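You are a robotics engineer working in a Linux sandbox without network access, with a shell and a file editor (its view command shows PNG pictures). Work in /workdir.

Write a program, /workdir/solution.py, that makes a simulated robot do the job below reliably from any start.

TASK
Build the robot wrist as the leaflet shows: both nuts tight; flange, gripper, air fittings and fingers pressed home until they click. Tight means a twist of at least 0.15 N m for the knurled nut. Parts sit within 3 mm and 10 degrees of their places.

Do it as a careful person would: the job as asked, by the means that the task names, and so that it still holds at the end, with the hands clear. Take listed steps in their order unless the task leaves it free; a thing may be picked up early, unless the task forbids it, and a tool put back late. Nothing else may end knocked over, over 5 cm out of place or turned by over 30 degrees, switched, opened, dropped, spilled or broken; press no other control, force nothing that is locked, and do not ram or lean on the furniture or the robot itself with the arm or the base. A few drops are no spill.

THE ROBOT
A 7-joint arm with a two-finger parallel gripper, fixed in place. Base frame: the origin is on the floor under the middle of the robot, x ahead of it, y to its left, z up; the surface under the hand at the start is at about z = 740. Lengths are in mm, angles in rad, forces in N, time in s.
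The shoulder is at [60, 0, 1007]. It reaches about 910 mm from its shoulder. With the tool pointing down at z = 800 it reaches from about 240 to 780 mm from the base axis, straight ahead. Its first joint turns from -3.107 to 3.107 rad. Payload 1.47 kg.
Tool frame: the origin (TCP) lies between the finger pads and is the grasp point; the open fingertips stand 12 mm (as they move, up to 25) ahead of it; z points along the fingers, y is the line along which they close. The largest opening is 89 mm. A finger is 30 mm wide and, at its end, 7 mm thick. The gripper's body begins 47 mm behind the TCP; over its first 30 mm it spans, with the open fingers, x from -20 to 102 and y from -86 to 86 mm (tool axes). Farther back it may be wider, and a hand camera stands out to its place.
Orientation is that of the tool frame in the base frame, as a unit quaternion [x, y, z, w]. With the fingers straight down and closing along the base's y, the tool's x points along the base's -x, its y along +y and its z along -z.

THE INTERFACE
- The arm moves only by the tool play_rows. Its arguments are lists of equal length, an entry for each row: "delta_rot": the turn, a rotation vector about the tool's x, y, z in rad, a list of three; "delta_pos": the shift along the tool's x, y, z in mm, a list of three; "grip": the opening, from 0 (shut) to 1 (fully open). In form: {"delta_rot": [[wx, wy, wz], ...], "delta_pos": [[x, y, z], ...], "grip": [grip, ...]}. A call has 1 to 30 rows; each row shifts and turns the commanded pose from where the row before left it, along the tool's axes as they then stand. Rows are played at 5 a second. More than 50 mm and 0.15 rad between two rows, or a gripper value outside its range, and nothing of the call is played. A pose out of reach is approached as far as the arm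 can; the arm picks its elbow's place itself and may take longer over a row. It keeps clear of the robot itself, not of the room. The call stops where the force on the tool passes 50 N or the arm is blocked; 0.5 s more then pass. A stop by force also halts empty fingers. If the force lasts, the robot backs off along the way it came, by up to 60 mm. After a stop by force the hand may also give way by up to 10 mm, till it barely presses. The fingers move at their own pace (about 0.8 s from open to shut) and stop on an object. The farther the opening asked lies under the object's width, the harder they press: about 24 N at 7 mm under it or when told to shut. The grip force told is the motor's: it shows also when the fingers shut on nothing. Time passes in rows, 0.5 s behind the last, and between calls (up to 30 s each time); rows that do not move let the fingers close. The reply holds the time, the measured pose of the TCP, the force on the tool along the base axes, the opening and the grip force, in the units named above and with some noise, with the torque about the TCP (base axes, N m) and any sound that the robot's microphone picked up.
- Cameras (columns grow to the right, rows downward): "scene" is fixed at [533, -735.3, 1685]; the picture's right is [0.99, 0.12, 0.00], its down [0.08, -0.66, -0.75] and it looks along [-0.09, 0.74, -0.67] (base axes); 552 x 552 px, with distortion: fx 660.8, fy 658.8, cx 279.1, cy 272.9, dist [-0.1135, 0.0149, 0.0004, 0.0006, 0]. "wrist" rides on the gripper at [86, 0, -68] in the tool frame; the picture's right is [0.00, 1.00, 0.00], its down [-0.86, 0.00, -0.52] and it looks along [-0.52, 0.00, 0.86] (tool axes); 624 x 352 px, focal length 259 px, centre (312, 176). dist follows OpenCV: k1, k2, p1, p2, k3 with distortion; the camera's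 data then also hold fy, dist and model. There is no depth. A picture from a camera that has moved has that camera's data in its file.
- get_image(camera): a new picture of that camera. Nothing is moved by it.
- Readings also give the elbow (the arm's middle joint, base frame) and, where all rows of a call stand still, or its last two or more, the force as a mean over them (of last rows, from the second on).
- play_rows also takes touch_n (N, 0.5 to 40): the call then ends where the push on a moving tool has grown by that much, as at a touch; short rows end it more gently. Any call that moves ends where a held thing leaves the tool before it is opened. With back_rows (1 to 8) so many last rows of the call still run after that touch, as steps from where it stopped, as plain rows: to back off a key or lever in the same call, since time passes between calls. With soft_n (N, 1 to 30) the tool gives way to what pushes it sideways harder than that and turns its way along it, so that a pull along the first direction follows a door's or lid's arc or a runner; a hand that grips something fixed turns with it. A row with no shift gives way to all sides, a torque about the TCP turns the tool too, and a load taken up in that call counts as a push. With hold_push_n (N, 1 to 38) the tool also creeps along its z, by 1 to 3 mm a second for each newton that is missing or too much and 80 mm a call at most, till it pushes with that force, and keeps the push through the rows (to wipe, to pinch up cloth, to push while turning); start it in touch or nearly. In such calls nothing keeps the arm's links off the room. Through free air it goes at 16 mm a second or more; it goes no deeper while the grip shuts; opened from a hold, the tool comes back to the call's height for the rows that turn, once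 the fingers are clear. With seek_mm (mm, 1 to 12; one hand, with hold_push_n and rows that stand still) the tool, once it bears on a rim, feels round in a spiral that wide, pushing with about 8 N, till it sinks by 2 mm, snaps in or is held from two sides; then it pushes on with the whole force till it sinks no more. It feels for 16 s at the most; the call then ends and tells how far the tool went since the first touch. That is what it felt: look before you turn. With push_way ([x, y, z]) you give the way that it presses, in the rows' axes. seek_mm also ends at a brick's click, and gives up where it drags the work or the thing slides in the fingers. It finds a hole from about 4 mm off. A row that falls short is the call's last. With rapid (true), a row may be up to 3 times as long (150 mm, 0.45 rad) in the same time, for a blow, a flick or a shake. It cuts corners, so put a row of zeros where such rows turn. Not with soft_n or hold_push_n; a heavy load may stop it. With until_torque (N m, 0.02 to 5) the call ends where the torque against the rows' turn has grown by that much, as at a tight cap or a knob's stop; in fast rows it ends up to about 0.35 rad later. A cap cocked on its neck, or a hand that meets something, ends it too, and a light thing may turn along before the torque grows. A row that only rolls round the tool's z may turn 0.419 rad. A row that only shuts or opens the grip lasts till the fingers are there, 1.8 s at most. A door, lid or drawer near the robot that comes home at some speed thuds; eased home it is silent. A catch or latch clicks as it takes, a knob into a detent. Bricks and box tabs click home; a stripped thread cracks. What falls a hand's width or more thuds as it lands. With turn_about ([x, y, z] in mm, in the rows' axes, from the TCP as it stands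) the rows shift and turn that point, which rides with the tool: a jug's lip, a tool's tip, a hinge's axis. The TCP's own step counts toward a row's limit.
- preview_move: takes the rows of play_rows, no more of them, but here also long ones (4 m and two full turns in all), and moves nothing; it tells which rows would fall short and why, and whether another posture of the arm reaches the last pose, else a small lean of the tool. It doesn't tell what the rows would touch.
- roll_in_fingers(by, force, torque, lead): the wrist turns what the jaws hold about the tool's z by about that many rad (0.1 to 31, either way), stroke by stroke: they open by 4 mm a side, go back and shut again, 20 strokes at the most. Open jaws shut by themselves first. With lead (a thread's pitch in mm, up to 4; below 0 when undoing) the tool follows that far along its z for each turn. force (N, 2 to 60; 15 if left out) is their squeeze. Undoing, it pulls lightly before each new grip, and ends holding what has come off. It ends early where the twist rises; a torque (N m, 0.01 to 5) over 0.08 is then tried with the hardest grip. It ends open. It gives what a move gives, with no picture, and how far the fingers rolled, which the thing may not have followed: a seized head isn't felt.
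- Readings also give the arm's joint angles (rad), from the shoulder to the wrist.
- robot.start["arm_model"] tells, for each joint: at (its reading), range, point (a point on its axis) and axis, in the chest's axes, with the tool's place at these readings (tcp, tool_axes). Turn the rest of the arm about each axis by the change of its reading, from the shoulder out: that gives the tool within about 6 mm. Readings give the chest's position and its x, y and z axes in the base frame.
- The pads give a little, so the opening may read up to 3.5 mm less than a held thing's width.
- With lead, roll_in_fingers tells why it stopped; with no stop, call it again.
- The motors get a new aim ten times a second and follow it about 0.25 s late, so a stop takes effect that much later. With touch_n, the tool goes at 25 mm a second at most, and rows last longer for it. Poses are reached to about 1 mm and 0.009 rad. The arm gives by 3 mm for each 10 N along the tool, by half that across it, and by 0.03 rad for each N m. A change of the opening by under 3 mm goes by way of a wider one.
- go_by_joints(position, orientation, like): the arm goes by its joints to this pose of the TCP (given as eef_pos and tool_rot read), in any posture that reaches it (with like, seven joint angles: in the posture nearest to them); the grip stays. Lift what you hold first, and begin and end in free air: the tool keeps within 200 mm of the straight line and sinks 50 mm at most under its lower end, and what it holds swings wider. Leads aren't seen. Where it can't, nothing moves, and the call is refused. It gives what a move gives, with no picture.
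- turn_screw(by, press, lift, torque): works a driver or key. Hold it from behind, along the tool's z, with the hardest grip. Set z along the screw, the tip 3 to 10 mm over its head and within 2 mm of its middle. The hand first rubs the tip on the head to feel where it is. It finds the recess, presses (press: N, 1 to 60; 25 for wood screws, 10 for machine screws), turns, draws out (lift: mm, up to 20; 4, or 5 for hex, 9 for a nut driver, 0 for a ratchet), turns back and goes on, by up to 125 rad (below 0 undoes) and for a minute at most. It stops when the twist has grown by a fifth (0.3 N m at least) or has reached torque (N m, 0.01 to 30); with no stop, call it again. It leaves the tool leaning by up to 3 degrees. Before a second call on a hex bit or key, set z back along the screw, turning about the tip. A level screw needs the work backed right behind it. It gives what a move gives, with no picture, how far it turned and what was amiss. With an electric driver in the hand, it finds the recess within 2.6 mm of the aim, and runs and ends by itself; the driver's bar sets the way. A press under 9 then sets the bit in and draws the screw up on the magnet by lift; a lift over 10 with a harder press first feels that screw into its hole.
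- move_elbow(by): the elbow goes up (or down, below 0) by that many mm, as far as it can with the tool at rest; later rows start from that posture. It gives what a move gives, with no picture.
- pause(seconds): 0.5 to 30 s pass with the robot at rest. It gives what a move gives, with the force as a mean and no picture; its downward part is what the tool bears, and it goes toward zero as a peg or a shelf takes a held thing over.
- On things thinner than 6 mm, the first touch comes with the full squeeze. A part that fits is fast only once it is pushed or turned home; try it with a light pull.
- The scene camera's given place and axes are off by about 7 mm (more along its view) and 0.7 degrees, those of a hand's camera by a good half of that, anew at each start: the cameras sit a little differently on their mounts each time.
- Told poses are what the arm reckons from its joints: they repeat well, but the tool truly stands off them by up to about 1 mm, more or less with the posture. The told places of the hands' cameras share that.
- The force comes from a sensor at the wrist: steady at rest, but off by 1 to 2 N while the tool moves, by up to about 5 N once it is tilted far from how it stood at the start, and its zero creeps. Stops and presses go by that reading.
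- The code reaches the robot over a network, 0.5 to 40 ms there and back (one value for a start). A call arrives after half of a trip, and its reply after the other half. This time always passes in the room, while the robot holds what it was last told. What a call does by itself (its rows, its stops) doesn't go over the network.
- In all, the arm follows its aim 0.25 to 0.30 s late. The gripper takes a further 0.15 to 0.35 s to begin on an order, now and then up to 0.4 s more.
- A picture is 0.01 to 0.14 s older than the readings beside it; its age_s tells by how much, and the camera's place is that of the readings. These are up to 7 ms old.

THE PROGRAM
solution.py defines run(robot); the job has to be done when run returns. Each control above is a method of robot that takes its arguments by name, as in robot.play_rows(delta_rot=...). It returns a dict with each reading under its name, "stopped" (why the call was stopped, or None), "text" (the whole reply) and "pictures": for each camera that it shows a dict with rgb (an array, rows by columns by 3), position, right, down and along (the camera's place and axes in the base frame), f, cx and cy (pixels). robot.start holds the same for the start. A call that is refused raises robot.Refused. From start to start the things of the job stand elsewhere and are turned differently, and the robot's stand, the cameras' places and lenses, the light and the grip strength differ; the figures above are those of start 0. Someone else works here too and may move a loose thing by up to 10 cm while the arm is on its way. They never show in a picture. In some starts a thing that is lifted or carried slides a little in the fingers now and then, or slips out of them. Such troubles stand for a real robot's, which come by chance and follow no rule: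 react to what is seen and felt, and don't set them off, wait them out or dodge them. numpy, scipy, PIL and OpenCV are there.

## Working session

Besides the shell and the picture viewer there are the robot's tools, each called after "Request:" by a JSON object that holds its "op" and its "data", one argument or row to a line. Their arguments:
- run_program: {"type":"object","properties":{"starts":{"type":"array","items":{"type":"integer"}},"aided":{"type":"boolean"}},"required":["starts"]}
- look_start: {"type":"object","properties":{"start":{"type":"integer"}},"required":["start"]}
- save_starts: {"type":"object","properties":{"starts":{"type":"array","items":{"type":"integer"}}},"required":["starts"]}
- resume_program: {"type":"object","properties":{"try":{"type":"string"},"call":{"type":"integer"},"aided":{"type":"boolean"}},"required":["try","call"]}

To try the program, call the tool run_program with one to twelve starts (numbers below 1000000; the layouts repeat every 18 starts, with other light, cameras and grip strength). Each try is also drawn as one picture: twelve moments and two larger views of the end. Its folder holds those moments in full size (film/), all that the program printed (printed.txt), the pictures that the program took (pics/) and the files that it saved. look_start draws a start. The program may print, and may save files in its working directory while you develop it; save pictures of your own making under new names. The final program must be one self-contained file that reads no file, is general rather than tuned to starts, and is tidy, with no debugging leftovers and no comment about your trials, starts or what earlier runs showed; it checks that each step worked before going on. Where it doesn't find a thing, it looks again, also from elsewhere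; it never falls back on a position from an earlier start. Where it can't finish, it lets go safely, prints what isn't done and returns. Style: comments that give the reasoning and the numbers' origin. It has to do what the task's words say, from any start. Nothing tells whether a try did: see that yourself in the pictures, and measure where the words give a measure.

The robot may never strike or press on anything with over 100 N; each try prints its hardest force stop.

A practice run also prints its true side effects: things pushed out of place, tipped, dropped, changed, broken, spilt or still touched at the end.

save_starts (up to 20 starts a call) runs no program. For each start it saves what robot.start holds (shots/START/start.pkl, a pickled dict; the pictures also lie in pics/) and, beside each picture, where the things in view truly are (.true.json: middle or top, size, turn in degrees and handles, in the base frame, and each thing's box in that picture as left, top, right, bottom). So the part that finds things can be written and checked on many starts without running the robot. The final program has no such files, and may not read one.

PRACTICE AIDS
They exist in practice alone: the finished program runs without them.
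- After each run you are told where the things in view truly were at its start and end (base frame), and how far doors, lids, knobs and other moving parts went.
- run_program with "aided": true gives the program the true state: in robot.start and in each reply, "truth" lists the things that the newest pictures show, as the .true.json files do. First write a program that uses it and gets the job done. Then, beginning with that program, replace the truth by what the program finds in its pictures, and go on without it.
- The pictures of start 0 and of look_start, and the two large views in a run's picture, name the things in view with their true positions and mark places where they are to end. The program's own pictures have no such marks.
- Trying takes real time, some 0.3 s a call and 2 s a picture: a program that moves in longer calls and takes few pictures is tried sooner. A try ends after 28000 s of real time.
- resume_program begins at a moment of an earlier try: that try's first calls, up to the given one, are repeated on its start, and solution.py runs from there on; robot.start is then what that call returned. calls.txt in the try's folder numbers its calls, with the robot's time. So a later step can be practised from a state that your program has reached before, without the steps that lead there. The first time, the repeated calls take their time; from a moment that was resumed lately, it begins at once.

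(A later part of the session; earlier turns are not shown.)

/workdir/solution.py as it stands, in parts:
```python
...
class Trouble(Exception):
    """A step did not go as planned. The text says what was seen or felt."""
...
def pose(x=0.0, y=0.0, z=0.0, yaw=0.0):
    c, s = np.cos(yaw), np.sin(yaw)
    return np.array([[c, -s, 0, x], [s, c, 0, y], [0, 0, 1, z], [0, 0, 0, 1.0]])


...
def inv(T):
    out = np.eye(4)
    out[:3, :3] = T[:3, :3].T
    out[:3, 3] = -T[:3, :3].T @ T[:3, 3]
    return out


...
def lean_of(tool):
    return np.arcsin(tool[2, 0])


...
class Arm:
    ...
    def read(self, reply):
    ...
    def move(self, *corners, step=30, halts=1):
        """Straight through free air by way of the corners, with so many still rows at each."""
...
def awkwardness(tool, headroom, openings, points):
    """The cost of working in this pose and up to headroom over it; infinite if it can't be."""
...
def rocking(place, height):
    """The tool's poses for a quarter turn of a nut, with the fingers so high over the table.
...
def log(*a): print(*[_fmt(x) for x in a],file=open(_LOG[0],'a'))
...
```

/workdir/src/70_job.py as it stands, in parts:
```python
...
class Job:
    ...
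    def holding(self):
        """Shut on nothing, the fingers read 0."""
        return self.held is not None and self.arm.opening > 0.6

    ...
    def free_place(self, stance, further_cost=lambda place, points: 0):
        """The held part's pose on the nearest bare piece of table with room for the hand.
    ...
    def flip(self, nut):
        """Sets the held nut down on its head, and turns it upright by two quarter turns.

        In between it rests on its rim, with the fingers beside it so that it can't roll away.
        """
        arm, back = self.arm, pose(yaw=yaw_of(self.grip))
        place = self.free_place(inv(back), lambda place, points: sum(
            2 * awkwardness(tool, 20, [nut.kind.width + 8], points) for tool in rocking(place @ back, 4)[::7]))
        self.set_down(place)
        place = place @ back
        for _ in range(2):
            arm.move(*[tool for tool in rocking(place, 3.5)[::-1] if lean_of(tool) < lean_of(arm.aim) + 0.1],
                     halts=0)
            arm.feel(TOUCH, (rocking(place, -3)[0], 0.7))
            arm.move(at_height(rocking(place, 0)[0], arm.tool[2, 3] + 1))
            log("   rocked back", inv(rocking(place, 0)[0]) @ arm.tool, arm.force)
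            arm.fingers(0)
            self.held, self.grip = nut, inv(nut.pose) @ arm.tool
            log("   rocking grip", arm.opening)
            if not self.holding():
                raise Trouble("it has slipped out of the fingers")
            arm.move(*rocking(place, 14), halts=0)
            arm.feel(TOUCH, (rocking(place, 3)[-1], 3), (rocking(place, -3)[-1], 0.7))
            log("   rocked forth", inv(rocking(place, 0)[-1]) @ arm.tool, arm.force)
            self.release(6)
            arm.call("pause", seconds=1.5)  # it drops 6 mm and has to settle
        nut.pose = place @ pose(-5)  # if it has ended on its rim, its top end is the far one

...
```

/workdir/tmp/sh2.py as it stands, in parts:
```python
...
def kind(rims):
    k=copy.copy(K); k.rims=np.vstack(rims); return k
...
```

Request:
{"op": "run_program", "data": {
  "starts": [141,143,114,121,122,123],
  "aided": true
}}

```text
start 141: the program crashed; ended at 229 s after 119 calls; force stops 0; side effects: none; picture: runs/040_start141/film.png
truly, at the start (base frame, mm): wrist frame middle [529.0, 304.0, 796.0], turned 101.0 degrees; stepper motor middle [370.0, 597.0, 765.0], turned 92.0 degrees; driver board middle [345.0, 520.0, 765.0], turned -45.0 degrees; long spacer middle [225.0, 318.0, 759.0], turned -141.0 degrees; short spacer middle [399.0, 380.0, 752.0], turned -137.0 degrees; long spacer middle [361.0, 350.0, 759.0], turned 108.0 degrees; short spacer middle [395.0, 160.0, 752.0], turned 79.0 degrees; motor plate middle [570.0, 51.0, 755.0], turned -42.0 degrees; bearing plate middle [624.0, 111.0, 756.0], turned -42.0 degrees; shaft coupling middle [617.0, -53.0, 752.0], turned 31.0 degrees; output shaft middle [238.0, 263.0, 759.0], turned 174.0 degrees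; ball bearing middle [391.0, 479.0, 763.0], turned -45.0 degrees; knurled nut middle [477.0, 126.0, 747.0], turned -81.0 degrees; knurled nut middle [433.0, 179.0, 747.0], turned 145.0 degrees; tool flange middle [385.0, 80.0, 749.0], turned 176.0 degrees; gripper body middle [294.0, 382.0, 755.0], turned 144.0 degrees
truly, at the end (base frame, mm): wrist frame middle [529.0, 304.0, 796.0], turned 101.0 degrees; stepper motor middle [370.0, 597.0, 765.0], turned 92.0 degrees; driver board middle [345.0, 520.0, 765.0], turned -45.0 degrees; long spacer middle [225.0, 318.0, 759.0], turned -141.0 degrees; short spacer middle [399.0, 380.0, 752.0], turned -137.0 degrees; long spacer middle [361.0, 350.0, 759.0], turned 108.0 degrees; short spacer middle [395.0, 160.0, 752.0], turned 79.0 degrees; motor plate middle [570.0, 51.0, 755.0], turned -42.0 degrees; bearing plate middle [624.0, 111.0, 756.0], turned -42.0 degrees; shaft coupling middle [617.0, -53.0, 752.0], turned 31.0 degrees; output shaft middle [238.0, 263.0, 759.0], turned 174.0 degrees; ball bearing middle [391.0, 479.0, 763.0], turned -45.0 degrees; knurled nut middle [477.0, 126.0, 747.0], turned -81.0 degrees; knurled nut middle [525.0, 161.0, 747.0], turned 155.0 degrees; tool flange middle [385.0, 80.0, 749.0], turned 176.0 degrees; gripper body middle [294.0, 382.0, 755.0], turned 144.0 degrees
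Traceback (most recent call last):
  File "solution.py", line 2318, in run
    raise RuntimeError('practice build')
RuntimeError: practice build

start 143: the program crashed; ended at 144 s after 77 calls; force stops 0; side effects: none; picture: runs/040_start143/film.png
truly, at the start (base frame, mm): wrist frame middle [342.0, 233.0, 796.0], turned -66.0 degrees; stepper motor middle [194.0, 318.0, 765.0], turned 120.0 degrees; driver board middle [309.0, 542.0, 765.0], turned -47.0 degrees; long spacer middle [413.0, 557.0, 759.0], turned 0.0 degrees; short spacer middle [163.0, 422.0, 752.0], turned -168.0 degrees; long spacer middle [372.0, 414.0, 759.0], turned 125.0 degrees; short spacer middle [160.0, 361.0, 752.0], turned 31.0 degrees; motor plate middle [638.0, 192.0, 755.0], turned -83.0 degrees; bearing plate middle [717.0, 201.0, 756.0], turned -83.0 degrees; shaft coupling middle [506.0, 164.0, 752.0], turned -155.0 degrees; output shaft middle [85.0, 370.0, 759.0], turned -76.0 degrees; ball bearing middle [354.0, 499.0, 763.0], turned -47.0 degrees; knurled nut middle [496.0, 65.0, 747.0], turned 92.0 degrees; knurled nut middle [606.0, 16.0, 747.0], turned -131.0 degrees; tool flange middle [435.0, 89.0, 749.0], turned -109.0 degrees; gripper body middle [29.0, 496.0, 755.0], turned -141.0 degrees
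truly, at the end (base frame, mm): wrist frame middle [342.0, 233.0, 796.0], turned -66.0 degrees; stepper motor middle [194.0, 318.0, 765.0], turned 120.0 degrees; driver board middle [309.0, 542.0, 765.0], turned -47.0 degrees; long spacer middle [413.0, 557.0, 759.0], turned 0.0 degrees; short spacer middle [163.0, 422.0, 752.0], turned -168.0 degrees; long spacer middle [372.0, 414.0, 759.0], turned 125.0 degrees; short spacer middle [160.0, 361.0, 752.0], turned 31.0 degrees; motor plate middle [638.0, 192.0, 755.0], turned -83.0 degrees; bearing plate middle [717.0, 201.0, 756.0], turned -83.0 degrees; shaft coupling middle [506.0, 164.0, 752.0], turned -155.0 degrees; output shaft middle [85.0, 370.0, 759.0], turned -76.0 degrees; ball bearing middle [354.0, 499.0, 763.0], turned -47.0 degrees; knurled nut middle [504.0, 56.0, 747.0], turned 93.0 degrees; knurled nut middle [606.0, 16.0, 747.0], turned -131.0 degrees; tool flange middle [435.0, 89.0, 749.0], turned -109.0 degrees; gripper body middle [29.0, 496.0, 755.0], turned -141.0 degrees
Traceback (most recent call last):
  File "solution.py", line 2318, in run
    raise RuntimeError('practice build')
RuntimeError: practice build

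start 114: the program crashed; ended at 145 s after 78 calls; force stops 0; side effects: none; picture: runs/040_start114/film.png
truly, at the start (base frame, mm): wrist frame middle [521.0, 388.0, 796.0], turned -44.0 degrees; stepper motor middle [415.0, 505.0, 765.0], turned 89.0 degrees; driver board middle [288.0, 677.0, 765.0], turned -43.0 degrees; long spacer middle [322.0, 275.0, 759.0], turned -54.0 degrees; short spacer middle [408.0, 626.0, 752.0], turned 40.0 degrees; long spacer middle [341.0, 447.0, 759.0], turned 139.0 degrees; short spacer middle [250.0, 410.0, 752.0], turned -146.0 degrees; motor plate middle [616.0, 212.0, 755.0], turned -32.0 degrees; bearing plate middle [659.0, 280.0, 756.0], turned -32.0 degrees; shaft coupling middle [351.0, 564.0, 752.0], turned 125.0 degrees; output shaft middle [543.0, 521.0, 759.0], turned 144.0 degrees; ball bearing middle [336.0, 637.0, 763.0], turned -43.0 degrees; knurled nut middle [449.0, 289.0, 747.0], turned -33.0 degrees; knurled nut middle [697.0, 152.0, 747.0], turned -71.0 degrees; tool flange middle [384.0, 263.0, 749.0], turned 130.0 degrees; gripper body middle [180.0, 533.0, 755.0], turned -128.0 degrees
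truly, at the end (base frame, mm): wrist frame middle [521.0, 388.0, 796.0], turned -44.0 degrees; stepper motor middle [415.0, 505.0, 765.0], turned 89.0 degrees; driver board middle [288.0, 677.0, 765.0], turned -43.0 degrees; long spacer middle [322.0, 275.0, 759.0], turned -54.0 degrees; short spacer middle [408.0, 626.0, 752.0], turned 40.0 degrees; long spacer middle [341.0, 447.0, 759.0], turned 139.0 degrees; short spacer middle [250.0, 410.0, 752.0], turned -146.0 degrees; motor plate middle [616.0, 212.0, 755.0], turned -32.0 degrees; bearing plate middle [659.0, 280.0, 756.0], turned -32.0 degrees; shaft coupling middle [351.0, 564.0, 752.0], turned 125.0 degrees; output shaft middle [543.0, 521.0, 759.0], turned 144.0 degrees; ball bearing middle [336.0, 637.0, 763.0], turned -43.0 degrees; knurled nut middle [444.0, 225.0, 747.0], turned -58.0 degrees; knurled nut middle [697.0, 152.0, 747.0], turned -71.0 degrees; tool flange middle [384.0, 263.0, 749.0], turned 130.0 degrees; gripper body middle [180.0, 533.0, 755.0], turned -128.0 degrees
Traceback (most recent call last):
  File "solution.py", line 2318, in run
    raise RuntimeError('practice build')
RuntimeError: practice build

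start 121: the program crashed; ended at 233 s after 122 calls; force stops 0; side effects: none; picture: runs/040_start121/film.png
truly, at the start (base frame, mm): wrist frame middle [477.0, 237.0, 796.0], turned -45.0 degrees; stepper motor middle [542.0, -15.0, 765.0], turned 87.0 degrees; driver board middle [363.0, 480.0, 765.0], turned -40.0 degrees; long spacer middle [339.0, 327.0, 759.0], turned -150.0 degrees; short spacer middle [413.0, 165.0, 752.0], turned -115.0 degrees; long spacer middle [275.0, 614.0, 759.0], turned -73.0 degrees; short spacer middle [308.0, 274.0, 752.0], turned 5.0 degrees; motor plate middle [606.0, 82.0, 755.0], turned -31.0 degrees; bearing plate middle [648.0, 150.0, 756.0], turned -31.0 degrees; shaft coupling middle [583.0, 282.0, 752.0], turned 165.0 degrees; output shaft middle [179.0, 317.0, 759.0], turned -157.0 degrees; ball bearing middle [413.0, 444.0, 763.0], turned -40.0 degrees; knurled nut middle [741.0, 181.0, 747.0], turned 100.0 degrees; knurled nut middle [626.0, -49.0, 747.0], turned 78.0 degrees; tool flange middle [331.0, 220.0, 749.0], turned 136.0 degrees; gripper body middle [78.0, 515.0, 755.0], turned -111.0 degrees
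truly, at the end (base frame, mm): wrist frame middle [477.0, 237.0, 796.0], turned -45.0 degrees; stepper motor middle [542.0, -15.0, 765.0], turned 87.0 degrees; driver board middle [363.0, 480.0, 765.0], turned -40.0 degrees; long spacer middle [339.0, 327.0, 759.0], turned -150.0 degrees; long spacer middle [275.0, 614.0, 759.0], turned -73.0 degrees; short spacer middle [308.0, 274.0, 752.0], turned 5.0 degrees; motor plate middle [606.0, 82.0, 755.0], turned -31.0 degrees; bearing plate middle [648.0, 150.0, 756.0], turned -31.0 degrees; shaft coupling middle [583.0, 282.0, 752.0], turned 165.0 degrees; ball bearing middle [413.0, 444.0, 763.0], turned -40.0 degrees; knurled nut middle [741.0, 181.0, 747.0], turned 100.0 degrees; knurled nut middle [602.0, -110.0, 747.0], turned 74.0 degrees; tool flange middle [331.0, 220.0, 749.0], turned 136.0 degrees; gripper finger middle [433.0, 369.0, 761.0], turned 92.0 degrees; gripper finger middle [91.0, 395.0, 761.0], turned -150.0 degrees; plate rest middle [627.0, 116.0, 746.0], turned -31.0 degrees
Traceback (most recent call last):
  File "solution.py", line 2318, in run
    raise RuntimeError('practice build')
RuntimeError: practice build

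start 122: the program crashed; ended at 201 s after 107 calls; force stops 0; side effects: none; picture: runs/040_start122/film.png
truly, at the start (base frame, mm): wrist frame middle [455.0, -142.0, 796.0], turned -95.0 degrees; stepper motor middle [293.0, 379.0, 765.0], turned 150.0 degrees; driver board middle [516.0, 190.0, 765.0], turned -95.0 degrees; long spacer middle [352.0, 292.0, 759.0], turned -168.0 degrees; short spacer middle [295.0, -115.0, 752.0], turned -32.0 degrees; long spacer middle [266.0, 131.0, 759.0], turned 159.0 degrees; short spacer middle [509.0, 357.0, 752.0], turned 42.0 degrees; motor plate middle [509.0, -329.0, 755.0], turned -81.0 degrees; bearing plate middle [589.0, -317.0, 756.0], turned -81.0 degrees; shaft coupling middle [511.0, 47.0, 752.0], turned 110.0 degrees; output shaft middle [583.0, 186.0, 759.0], turned -122.0 degrees; ball bearing middle [515.0, 127.0, 763.0], turned -95.0 degrees; knurled nut middle [296.0, -359.0, 747.0], turned 148.0 degrees; knurled nut middle [425.0, -328.0, 747.0], turned 85.0 degrees; tool flange middle [607.0, -39.0, 749.0], turned -105.0 degrees; gripper body middle [344.0, 199.0, 755.0], turned 103.0 degrees
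truly, at the end (base frame, mm): wrist frame middle [455.0, -142.0, 796.0], turned -95.0 degrees; stepper motor middle [293.0, 379.0, 765.0], turned 150.0 degrees; driver board middle [516.0, 190.0, 765.0], turned -95.0 degrees; long spacer middle [352.0, 292.0, 759.0], turned -168.0 degrees; short spacer middle [295.0, -115.0, 752.0], turned -32.0 degrees; long spacer middle [266.0, 131.0, 759.0], turned 159.0 degrees; short spacer middle [509.0, 357.0, 752.0], turned 42.0 degrees; motor plate middle [509.0, -329.0, 755.0], turned -81.0 degrees; bearing plate middle [589.0, -317.0, 756.0], turned -81.0 degrees; shaft coupling middle [511.0, 47.0, 752.0], turned 110.0 degrees; output shaft middle [583.0, 186.0, 759.0], turned -122.0 degrees; ball bearing middle [515.0, 127.0, 763.0], turned -95.0 degrees; knurled nut middle [311.0, -368.0, 747.0], turned 174.0 degrees; knurled nut middle [425.0, -328.0, 747.0], turned 85.0 degrees; tool flange middle [607.0, -39.0, 749.0], turned -105.0 degrees; gripper body middle [344.0, 199.0, 755.0], turned 103.0 degrees
Traceback (most recent call last):
  File "solution.py", line 2318, in run
    raise RuntimeError('practice build')
RuntimeError: practice build

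start 123: the program crashed; ended at 206 s after 107 calls; force stops 0; side effects: none; picture: runs/040_start123/film.png
truly, at the start (base frame, mm): wrist frame middle [529.0, 304.0, 796.0], turned 101.0 degrees; stepper motor middle [370.0, 597.0, 765.0], turned 92.0 degrees; driver board middle [345.0, 520.0, 765.0], turned -45.0 degrees; long spacer middle [225.0, 318.0, 759.0], turned -141.0 degrees; short spacer middle [399.0, 380.0, 752.0], turned -137.0 degrees; long spacer middle [361.0, 350.0, 759.0], turned 108.0 degrees; short spacer middle [395.0, 160.0, 752.0], turned 79.0 degrees; motor plate middle [570.0, 51.0, 755.0], turned -42.0 degrees; bearing plate middle [624.0, 111.0, 756.0], turned -42.0 degrees; shaft coupling middle [617.0, -53.0, 752.0], turned 31.0 degrees; output shaft middle [238.0, 263.0, 759.0], turned 174.0 degrees; ball bearing middle [391.0, 479.0, 763.0], turned -45.0 degrees; knurled nut middle [477.0, 126.0, 747.0], turned -81.0 degrees; knurled nut middle [433.0, 179.0, 747.0], turned 145.0 degrees; tool flange middle [385.0, 80.0, 749.0], turned 176.0 degrees; gripper body middle [294.0, 382.0, 755.0], turned 144.0 degrees
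truly, at the end (base frame, mm): wrist frame middle [529.0, 304.0, 796.0], turned 101.0 degrees; stepper motor middle [370.0, 597.0, 765.0], turned 92.0 degrees; driver board middle [345.0, 520.0, 765.0], turned -45.0 degrees; long spacer middle [225.0, 318.0, 759.0], turned -141.0 degrees; short spacer middle [399.0, 380.0, 752.0], turned -137.0 degrees; long spacer middle [361.0, 350.0, 759.0], turned 108.0 degrees; short spacer middle [395.0, 160.0, 752.0], turned 79.0 degrees; motor plate middle [570.0, 51.0, 755.0], turned -42.0 degrees; bearing plate middle [624.0, 111.0, 756.0], turned -42.0 degrees; shaft coupling middle [617.0, -53.0, 752.0], turned 31.0 degrees; output shaft middle [238.0, 263.0, 759.0], turned 174.0 degrees; ball bearing middle [391.0, 479.0, 763.0], turned -45.0 degrees; knurled nut middle [477.0, 126.0, 747.0], turned -81.0 degrees; knurled nut middle [528.0, -79.0, 747.0], turned 123.0 degrees; tool flange middle [385.0, 80.0, 749.0], turned 176.0 degrees; gripper body middle [294.0, 382.0, 755.0], turned 144.0 degrees
Traceback (most recent call last):
  File "solution.py", line 2318, in run
    raise RuntimeError('practice build')
RuntimeError: practice build
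```

```bash
cd /workdir; for s in 141 143 114 121 122 123; do echo == $s; sed -n '/^STOCK/,$p' runs/040_start$s/log.txt | grep -v "route\|grip: lean\|STOCK\|\^\^\|  File\|^    [a-z]" | cut -c1-170; done
```

```text
== 141
   examined knurled nut <432.78 179.43 740.00 | 0.0 0.0 0.0> off 1.34 ['s0 z0 4775/0.72', 's2 z0 4731/0.70', 's1 z0 4288/0.64'] cpu 37
      true knurled nut [ 0.22 -0.43  7.  ] z 7.00 yaw 145.00 tilt 0
   collar [0.05 0.03 0.03]
TURN 0 stance 2 free True <432.78 179.43 740.00 | 0.0 0.0 0.0> wall 178
   gripped 21.40 28.50 [ 0.2  -0.01 -0.01] <-0.17 -0.61 -0.17 | 0.0 -0.2 0.0>
   touch [0.48 0.39 0.2 ] [ 0.2 -0.2  0. ]
   rocked back <-0.68 -0.15 -0.70 | 0.3 0.0 0.1> [ 0.2 -0.1  0.4]
   rocking grip 21.40
   rocked forth <-0.01 -0.30 -0.41 | -0.1 0.0 0.0> [ 0.5  0.7 -0.1]
   rocked back <-0.38 -0.17 -1.24 | 0.1 -0.3 -0.0> [ 0.3 -0.6  0.5]
   rocking grip 21.40
   rocked forth <0.48 -0.19 -0.01 | 0.1 -0.1 0.1> [ 0.8  0.5 -0.1]
   examined knurled nut <524.79 164.77 740.00 | 0.0 0.0 0.0> off 2.68 ['s2 z0 4392/0.69', 's0 z0 4359/0.69', 's1 z0 3590/0.50'] cpu 39
      true knurled nut [ 0.21 -1.77  7.  ] z 7.00 yaw 63.00 tilt 180
   collar [0.22 0.29 0.32]
TURN 1 stance 2 free True <524.79 164.77 740.00 | 0.0 0.0 0.0> wall 232
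   gripped 21.40 28.30 [ 0.11 -0.47  0.14] <0.31 -0.56 -0.57 | 0.2 0.0 0.2>
   touch [0.27 0.55 0.  ] [ 0.2 -0.3  0.4]
   rocked back <-0.48 -0.49 -0.82 | -0.0 -0.1 0.1> [ 0.1 -0.4  0.5]
   rocking grip 21.40
   rocked forth <0.06 -0.98 0.08 | 0.1 0.0 -0.0> [ 0.8  0.4 -0.3]
   rocked back <-0.52 0.36 -0.92 | -0.0 -0.0 -0.1> [ 0.1 -0.4  0.5]
   rocking grip 21.40
   rocked forth <0.24 0.66 -0.20 | 0.1 -0.1 0.0> [ 1.   0.6 -0.1]
   examined knurled nut <524.79 161.77 740.00 | 0.0 0.0 0.0> off 3.00 ['s0 z0 4583/0.66', 's2 z0 4556/0.67', 's1 z0 4150/0.54'] cpu 41
      true knurled nut [ 0.21 -0.77  7.  ] z 7.00 yaw 155.00 tilt 0
   collar [0.04 0.05 0.03]
TURN 2 stance 0 free True <524.79 161.77 740.00 | 0.0 0.0 0.0> wall 283
UPRIGHT; again
== 143
   examined knurled nut <495.27 64.53 740.00 | 0.0 0.0 0.0> off 1.90 ['s2 z0 4211/0.60', 's0 z0 4210/0.60', 's1 z0 3786/0.48'] cpu 36
      true knurled nut [0.73 0.47 7.  ] z 7.00 yaw 92.00 tilt 0
   collar [0.03 0.06 0.03]
TURN 0 stance 2 free True <495.27 64.53 740.00 | 0.0 0.0 0.0> wall 176
   gripped 22.10 27.90 [ 0.37 -0.33  0.55] <0.08 -0.36 -0.27 | 0.1 0.1 -0.1>
   touch [-0.02  0.71  0.1 ] [ 0.3 -0.5  0.7]
   rocked back <-0.63 -0.46 -0.85 | -0.1 -0.1 -0.0> [ 0.9  0.  -0.3]
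   rocking grip 22.10
   rocked forth <0.03 -0.58 -0.35 | 0.2 0.0 0.0> [ 0.3 -0.6  1.6]
   rocked back <-0.80 -0.17 -0.86 | 0.1 0.2 0.3> [ 0.5  0.3 -0.3]
   rocking grip 0.00
FAILED Traceback (most recent call last):
<run_path>.Trouble: it has slipped out of the fingers

== 114
   examined knurled nut <449.17 288.30 740.00 | 0.0 0.0 0.0> off 0.85 ['s0 z0 4270/0.67', 's2 z0 4260/0.66', 's1 z0 3953/0.61'] cpu 34
      true knurled nut [-0.17  0.7   7.  ] z 7.00 yaw -33.00 tilt 0
   collar [0.03 0.02 0.03]
TURN 0 stance 2 free True <449.17 288.30 740.00 | 0.0 0.0 0.0> wall 161
   gripped 22.00 28.10 [0.53 0.06 0.12] <-0.06 -0.56 0.13 | -0.0 0.1 -0.2>
   touch [-0.05  0.12 -0.2 ] [ 0.6 -0.5  0.3]
   rocked back <-0.88 -0.38 0.25 | -0.2 0.0 0.1> [-1.2 -0.4 -0.7]
   rocking grip 22.00
   rocked forth <0.81 0.46 0.90 | 0.1 -0.2 -0.1> [ 1.7 -0.2  2.3]
   rocked back <-0.77 0.08 0.06 | 0.3 0.1 0.3> [-1.  -0.2 -0.7]
   rocking grip 0.00
FAILED Traceback (most recent call last):
<run_path>.Trouble: it has slipped out of the fingers

== 121
   examined knurled nut <624.29 -48.24 740.00 | 0.0 0.0 0.0> off 2.40 ['s0 z0 4697/0.70', 's2 z0 4671/0.69', 's1 z0 4297/0.63'] cpu 36
      true knurled nut [ 1.71 -0.76  7.  ] z 7.00 yaw 78.00 tilt 0
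   collar [0.04 0.04 0.03]
TURN 0 stance 2 free True <624.29 -48.24 740.00 | 0.0 0.0 0.0> wall 169
   gripped 22.00 28.80 [0.07 0.16 0.3 ] <-0.44 -0.60 -0.87 | -0.1 0.2 0.2>
   touch [ 0.59  0.14 -0.1 ] [-0.3  0.   0.4]
   rocked back <-0.49 -0.62 -0.70 | 0.3 -0.5 0.1> [0.1 0.1 0.1]
   rocking grip 22.00
   rocked forth <-0.04 -0.84 -0.09 | 0.2 -0.2 0.2> [0.1 0.3 0.7]
   rocked back <-0.44 -0.34 -0.38 | 0.1 0.1 0.1> [0.1 0.2 0. ]
   rocking grip 21.70
   rocked forth <-0.37 0.03 -0.24 | -0.2 -0.2 0.1> [-0.3  0.1  0.5]
   examined knurled nut <600.74 -110.73 740.00 | 0.0 0.0 0.0> off 3.79 ['s2 z0 4415/0.69', 's0 z0 4414/0.70', 's1 z0 3769/0.55'] cpu 38
   collar [0.18 0.42 0.25]
TURN 1 stance 2 free True <600.74 -110.73 740.00 | 0.0 0.0 0.0> wall 222
   gripped 21.70 28.10 [-0.07  0.19  0.09] <-0.40 -0.26 -0.27 | 0.1 -0.1 -0.2>
   touch [ 0.25 -0.17  0.2 ] [-0.3  0.3  0.3]
   rocked back <-0.36 0.48 -0.43 | 0.1 0.1 0.1> [ 0.   0.1 -0.1]
   rocking grip 21.70
   rocked forth <0.12 0.81 0.17 | -0.2 0.1 0.1> [0.1 0.3 0.6]
   rocked back <-0.13 -0.59 -0.69 | -0.1 0.1 -0.1> [-0.1  0.1  0. ]
   rocking grip 21.70
   rocked forth <-0.11 -0.06 -0.39 | 0.0 -0.3 -0.2> [-0.3  0.3  0.6]
   examined knurled nut <600.74 -110.13 740.00 | 0.0 0.0 0.0> off 3.65 ['s0 z0 4390/0.67', 's2 z0 4358/0.65', 's1 z0 3951/0.56'] cpu 39
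      true knurled nut [1.26 0.13 7.  ] z 7.00 yaw 74.00 tilt 0
   collar [0.04 0.02 0.04]
TURN 2 stance 0 free True <600.74 -110.13 740.00 | 0.0 0.0 0.0> wall 276
UPRIGHT; again
== 122
   examined knurled nut <295.84 -359.28 740.00 | 0.0 0.0 0.0> off 1.20 ['s0 z0 4083/0.56', 's2 z0 4074/0.56', 's1 z0 3713/0.45'] cpu 36
      true knurled nut [0.16 0.28 7.  ] z 7.00 yaw 148.00 tilt 0
   collar [0.05 0.03 0.03]
TURN 0 stance 2 free True <295.84 -359.28 740.00 | 0.0 0.0 0.0> wall 175
   gripped 21.60 27.90 [-0.26  0.06  0.02] <-0.00 0.05 -0.27 | 0.2 0.0 0.1>
   touch [-0.18 -0.49 -0.3 ] [-0.1  0.2  0.4]
   rocked back <-0.65 -0.15 -0.48 | -0.0 0.0 0.0> [ 0.2 -0.4 -0.4]
   rocking grip 21.60
   rocked forth <0.40 -0.16 -0.13 | -0.0 0.0 -0.1> [-0.3  0.9  0.7]
   rocked back <-0.72 0.49 -0.68 | 0.1 -0.2 0.1> [-0.1 -0.5 -0.3]
   rocking grip 21.60
   rocked forth <0.29 -0.08 -0.13 | -0.0 -0.1 0.1> [-0.3  0.5  0.6]
   examined knurled nut <323.34 -381.03 740.00 | 0.0 0.0 0.0> off 1.90 ['s2 z0 4031/0.58', 's0 z0 4028/0.57', 's1 z0 3407/0.42'] cpu 38
      true knurled nut [-1.34  1.03  7.  ] z 7.00 yaw -78.00 tilt 180
   collar [0.16 0.56 0.26]
TURN 1 stance 2 free True <323.34 -381.03 740.00 | 0.0 0.0 0.0> wall 225
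   gripped 21.60 28.30 [-0.14  0.15  0.08] <-0.33 0.06 0.53 | -0.1 -0.1 0.2>
   touch [0.39 0.07 0.1 ] [-0.3  0.3  0.6]
   rocked back <-0.37 0.07 -0.66 | 0.2 -0.1 -0.0> [-0.2 -0.3  0. ]
   rocking grip 21.60
   rocked forth <-0.09 0.02 -0.54 | -0.2 0.0 0.0> [0.1 1.1 0.7]
   rocked back <-0.49 -0.34 -0.70 | 0.0 0.2 -0.2> [ 0.3 -0.5  0. ]
   rocking grip 0.00
FAILED Traceback (most recent call last):
<run_path>.Trouble: it has slipped out of the fingers

== 123
   examined knurled nut <432.78 179.23 740.00 | 0.0 0.0 0.0> off 0.60 ['s0 z0 4739/0.72', 's2 z0 4701/0.70', 's1 z0 4421/0.66'] cpu 35
      true knurled nut [ 0.22 -0.23  7.  ] z 7.00 yaw 145.00 tilt 0
   collar [0.03 0.04 0.03]
TURN 0 stance 2 free True <432.78 179.23 740.00 | 0.0 0.0 0.0> wall 162
   gripped 21.70 28.00 [ 0.28  0.3  -0.02] <0.09 -0.36 -0.37 | 0.1 0.1 0.0>
   touch [ 0.05  0.59 -0.4 ] [ 0.5  0.3 -0.1]
   rocked back <-0.71 -0.21 -0.57 | -0.2 0.1 -0.1> [ 0.2  0.  -0.5]
   rocking grip 21.70
   rocked forth <-0.13 -0.59 -0.22 | -0.0 0.2 -0.0> [0.4 0.  0.5]
   rocked back <-0.78 0.12 -0.40 | 0.1 -0.1 -0.0> [ 0.1  0.3 -0.3]
   rocking grip 21.70
   rocked forth <0.14 0.60 -0.16 | 0.1 -0.3 0.1> [0.8 0.1 0.4]
   examined knurled nut <546.66 -77.77 740.00 | 0.0 0.0 0.0> off 3.00 ['s2 z0 4097/0.61', 's0 z0 4079/0.61', 's1 z0 3472/0.46'] cpu 37
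   collar [0.18 0.38 0.3 ]
TURN 1 stance 2 free True <546.66 -77.77 740.00 | 0.0 0.0 0.0> wall 217
   gripped 21.70 28.10 [ 0.28  0.29 -0.09] <-0.02 -0.37 0.23 | 0.0 0.2 -0.1>
   touch [ 0.22  0.38 -0.1 ] [0.4 0.4 0.4]
   rocked back <-0.57 -0.22 -0.53 | 0.2 0.3 -0.1> [ 0.4  0.4 -0.3]
   rocking grip 21.70
   rocked forth <-0.46 -0.08 -0.75 | 0.2 -0.1 0.1> [0.4 0.4 0.5]
   rocked back <-0.17 -0.19 -0.67 | 0.0 -0.0 0.2> [ 0.2  0.6 -0.4]
   rocking grip 0.00
FAILED Traceback (most recent call last):
<run_path>.Trouble: it has slipped out of the fingers
```

```bash
cd /workdir && python3 - <<'E'
p='src/70_job.py'; s=open(p).read()
a='''            self.held, self.grip = nut, inv(nut.pose) @ arm.tool
            log("   rocking grip", arm.opening)
            if not self.holding():
                raise Trouble("it has slipped out of the fingers")
'''
b='''            log("   rocking grip", arm.opening)
            if arm.opening < 1:  # it has toppled off its rim, by its own width toward the robot
                nut.pose = place @ pose(-nut.kind.width)
                return
            self.held, self.grip = nut, inv(nut.pose) @ arm.tool
'''
assert a in s; s=s.replace(a,b)
a='''        place = self.free_place(inv(back), lambda place, points: sum(
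            2 * awkwardness(tool, 20, [nut.kind.width + 8], points) for tool in rocking(place @ back, 4)[::7]))
'''
b='''        place = self.free_place(inv(back), lambda T, points: 2 * sum(
            awkwardness(tool, 20, [nut.kind.width + 8], points) for tool in rocking(T @ back, 4)[::7]))
'''
assert a in s; s=s.replace(a,b)
a='''            arm.move(*[tool for tool in rocking(place, 3.5)[::-1] if lean_of(tool) < lean_of(arm.aim) + 0.1],
                     halts=0)
'''
b='''            way_back = [T for T in rocking(place, 3.5)[::-1] if lean_of(T) < lean_of(arm.aim) + 0.1]
            arm.move(*way_back, halts=0)
'''
assert a in s; s=s.replace(a,b)
open(p,'w').write(s)
E
python3 mkfinal.py && python3 -m py_compile solution.py && cp solution.py old/final_v5.py && mkdir -p old/src10 && cp src/*.py old/src10/ && python3 - <<'E'
import builtins,symtable
s=open('/workdir/solution.py').read()
ns={}; exec(compile(s,'solution.py','exec'),ns)
def walk(t):
    for y in t.get_symbols():
        if y.is_global() and y.is_referenced() and y.get_name() not in ns and not hasattr(builtins,y.get_name()): print('undefined',t.get_name(),y.get_name())
    for c in t.get_children(): walk(c)
walk(symtable.symtable(s,'s','exec')); print('ok')
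E
diff old/final_v4.py solution.py
```

```text
unused def run
2168 lines; longest 110 over 110: 0
undefined top s
undefined top x
undefined top a
undefined top b
undefined top r
ok
145d144
<     lean: float = 0.0         # the hand's on it: leaning back, it can tip it over farther
263c262
<     # The nut has a low collar, which goes down. It is so squat that it takes 60 degrees to tip.
---
>     # The nut has a low collar, which must go down: on its head it misses the thread.
267c266
<         falls=(Fall(22, 12), Fall(22, tips=1.5, lean=-32 * DEG))),
---
>         falls=(Fall(22, 12), Fall(22, tips=2))),
1305d1303
<     lean = kind.fall.lean if kind.fall else 0
1316,1317c1314
<             plain = (abs(slant[0] - lean) + 2 * abs(slant[1])) / DEG
<             plain += 5 * (size > 0) + 40 * (slant[1] != 0) + abs(aside) + 4 * up
---
>             plain = size / DEG + 5 * (size > 0) + 40 * (slant[1] != 0) + abs(aside) + 4 * up
1346a1344,1354
> def rocking(place, height):
>     """The tool's poses for a quarter turn of a nut, with the fingers so high over the table.
> 
>     They go from 32 degrees back, where the camera nears the table, to 58 forward, where the
>     wrist does. The tips' middle stays 5.5 mm short of the nut's: nearer, and their corner would
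>     stand out farther under the turned nut; farther, and the pads would miss its widest line.
>     """
>     return [place @ pointing_down(-5.5, 0, height + 15 * abs(np.sin(lean)), 0, lean) @ pose(z=-tip_length(22))
>             for lean in np.linspace(-32, 58, 8) * DEG]
> 
> 
1399c1407
< ATTEMPTS = 8
---
> ATTEMPTS = 10
1781c1789
<     def free_place(self, stance, to_right=False):
---
>     def free_place(self, stance, further_cost=lambda place, points: 0):
1784,1785c1792,1793
<         The stance is the part's pose in axes whose x leads about away from the robot. If
<         the part is to be raised from there, there must be ample room for that too.
---
>         The stance is the part's pose in axes whose x leads about away from the robot. The
>         further cost is that of what is to be done with the part there.
1796,1797c1804
<                     if to_right:  # even if it comes to lie a little nearer to the robot
<                         cost += 2 * sum(righting_cost(self.held.kind, T @ pose(x), points) for x in (0, 20))
---
>                     cost += further_cost(T, points)
1867c1874,1878
<             return self.set_down(self.free_place(pose(yaw=np.pi), to_right=True))
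---
>             # There must be ample room to raise it, even if it comes to lie a little nearer.
>             return self.set_down(self.free_place(pose(yaw=np.pi), lambda place, points: 2 * sum(
>                 righting_cost(kind, place @ pose(x), points) for x in (0, 20))))
>         if thing.name == "knurled nut" and kind.fall and free:
>             return self.flip(thing)
1869,1871c1880
<         stance = tipped @ pose(yaw=-yaw_of(self.grip))
<         tips = apply(stance @ self.grip, hand_points([kind.width]))[:, 2].min()
<         self.set_down(self.free_place(shifted(stance, z=max(0, -tips))))
---
>         self.set_down(self.free_place(tipped @ pose(yaw=-yaw_of(self.grip))))
1873,1874c1882,1907
<         if free and kind.fall and kind.fall.lean:
<             thing.kind = KINDS[thing.name].stances[1]
---
> 
>     def flip(self, nut):
>         """Sets the held nut down on its head, and turns it upright by two quarter turns.
> 
>         In between it rests on its rim, with the fingers beside it so that it can't roll away.
>         """
>         arm, back = self.arm, pose(yaw=yaw_of(self.grip))
>         place = self.free_place(inv(back), lambda T, points: 2 * sum(
>             awkwardness(tool, 20, [nut.kind.width + 8], points) for tool in rocking(T @ back, 4)[::7]))
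>         self.set_down(place)
>         place = place @ back
>         for _ in range(2):
>             way_back = [T for T in rocking(place, 3.5)[::-1] if lean_of(T) < lean_of(arm.aim) + 0.1]
>             arm.move(*way_back, halts=0)
>             arm.feel(TOUCH, (rocking(place, -3)[0], 0.7))
>             arm.move(at_height(rocking(place, 0)[0], arm.tool[2, 3] + 1))
>             arm.fingers(0)
>             if arm.opening < 1:  # it has toppled off its rim, by its own width toward the robot
>                 nut.pose = place @ pose(-nut.kind.width)
>                 return
>             self.held, self.grip = nut, inv(nut.pose) @ arm.tool
>             arm.move(*rocking(place, 14), halts=0)
>             arm.feel(TOUCH, (rocking(place, 3)[-1], 3), (rocking(place, -3)[-1], 0.7))
>             self.release(6)
>             arm.call("pause", seconds=1.5)  # it drops 6 mm and has to settle
>         nut.pose = place @ pose(-5)  # if it has ended on its rim, its top end is the far one
2037c2070
<                 if tight and abs(height) < 1:
---
>                 if tight and abs(height) < 2:  # the arm's own error in height reaches 1 mm
```

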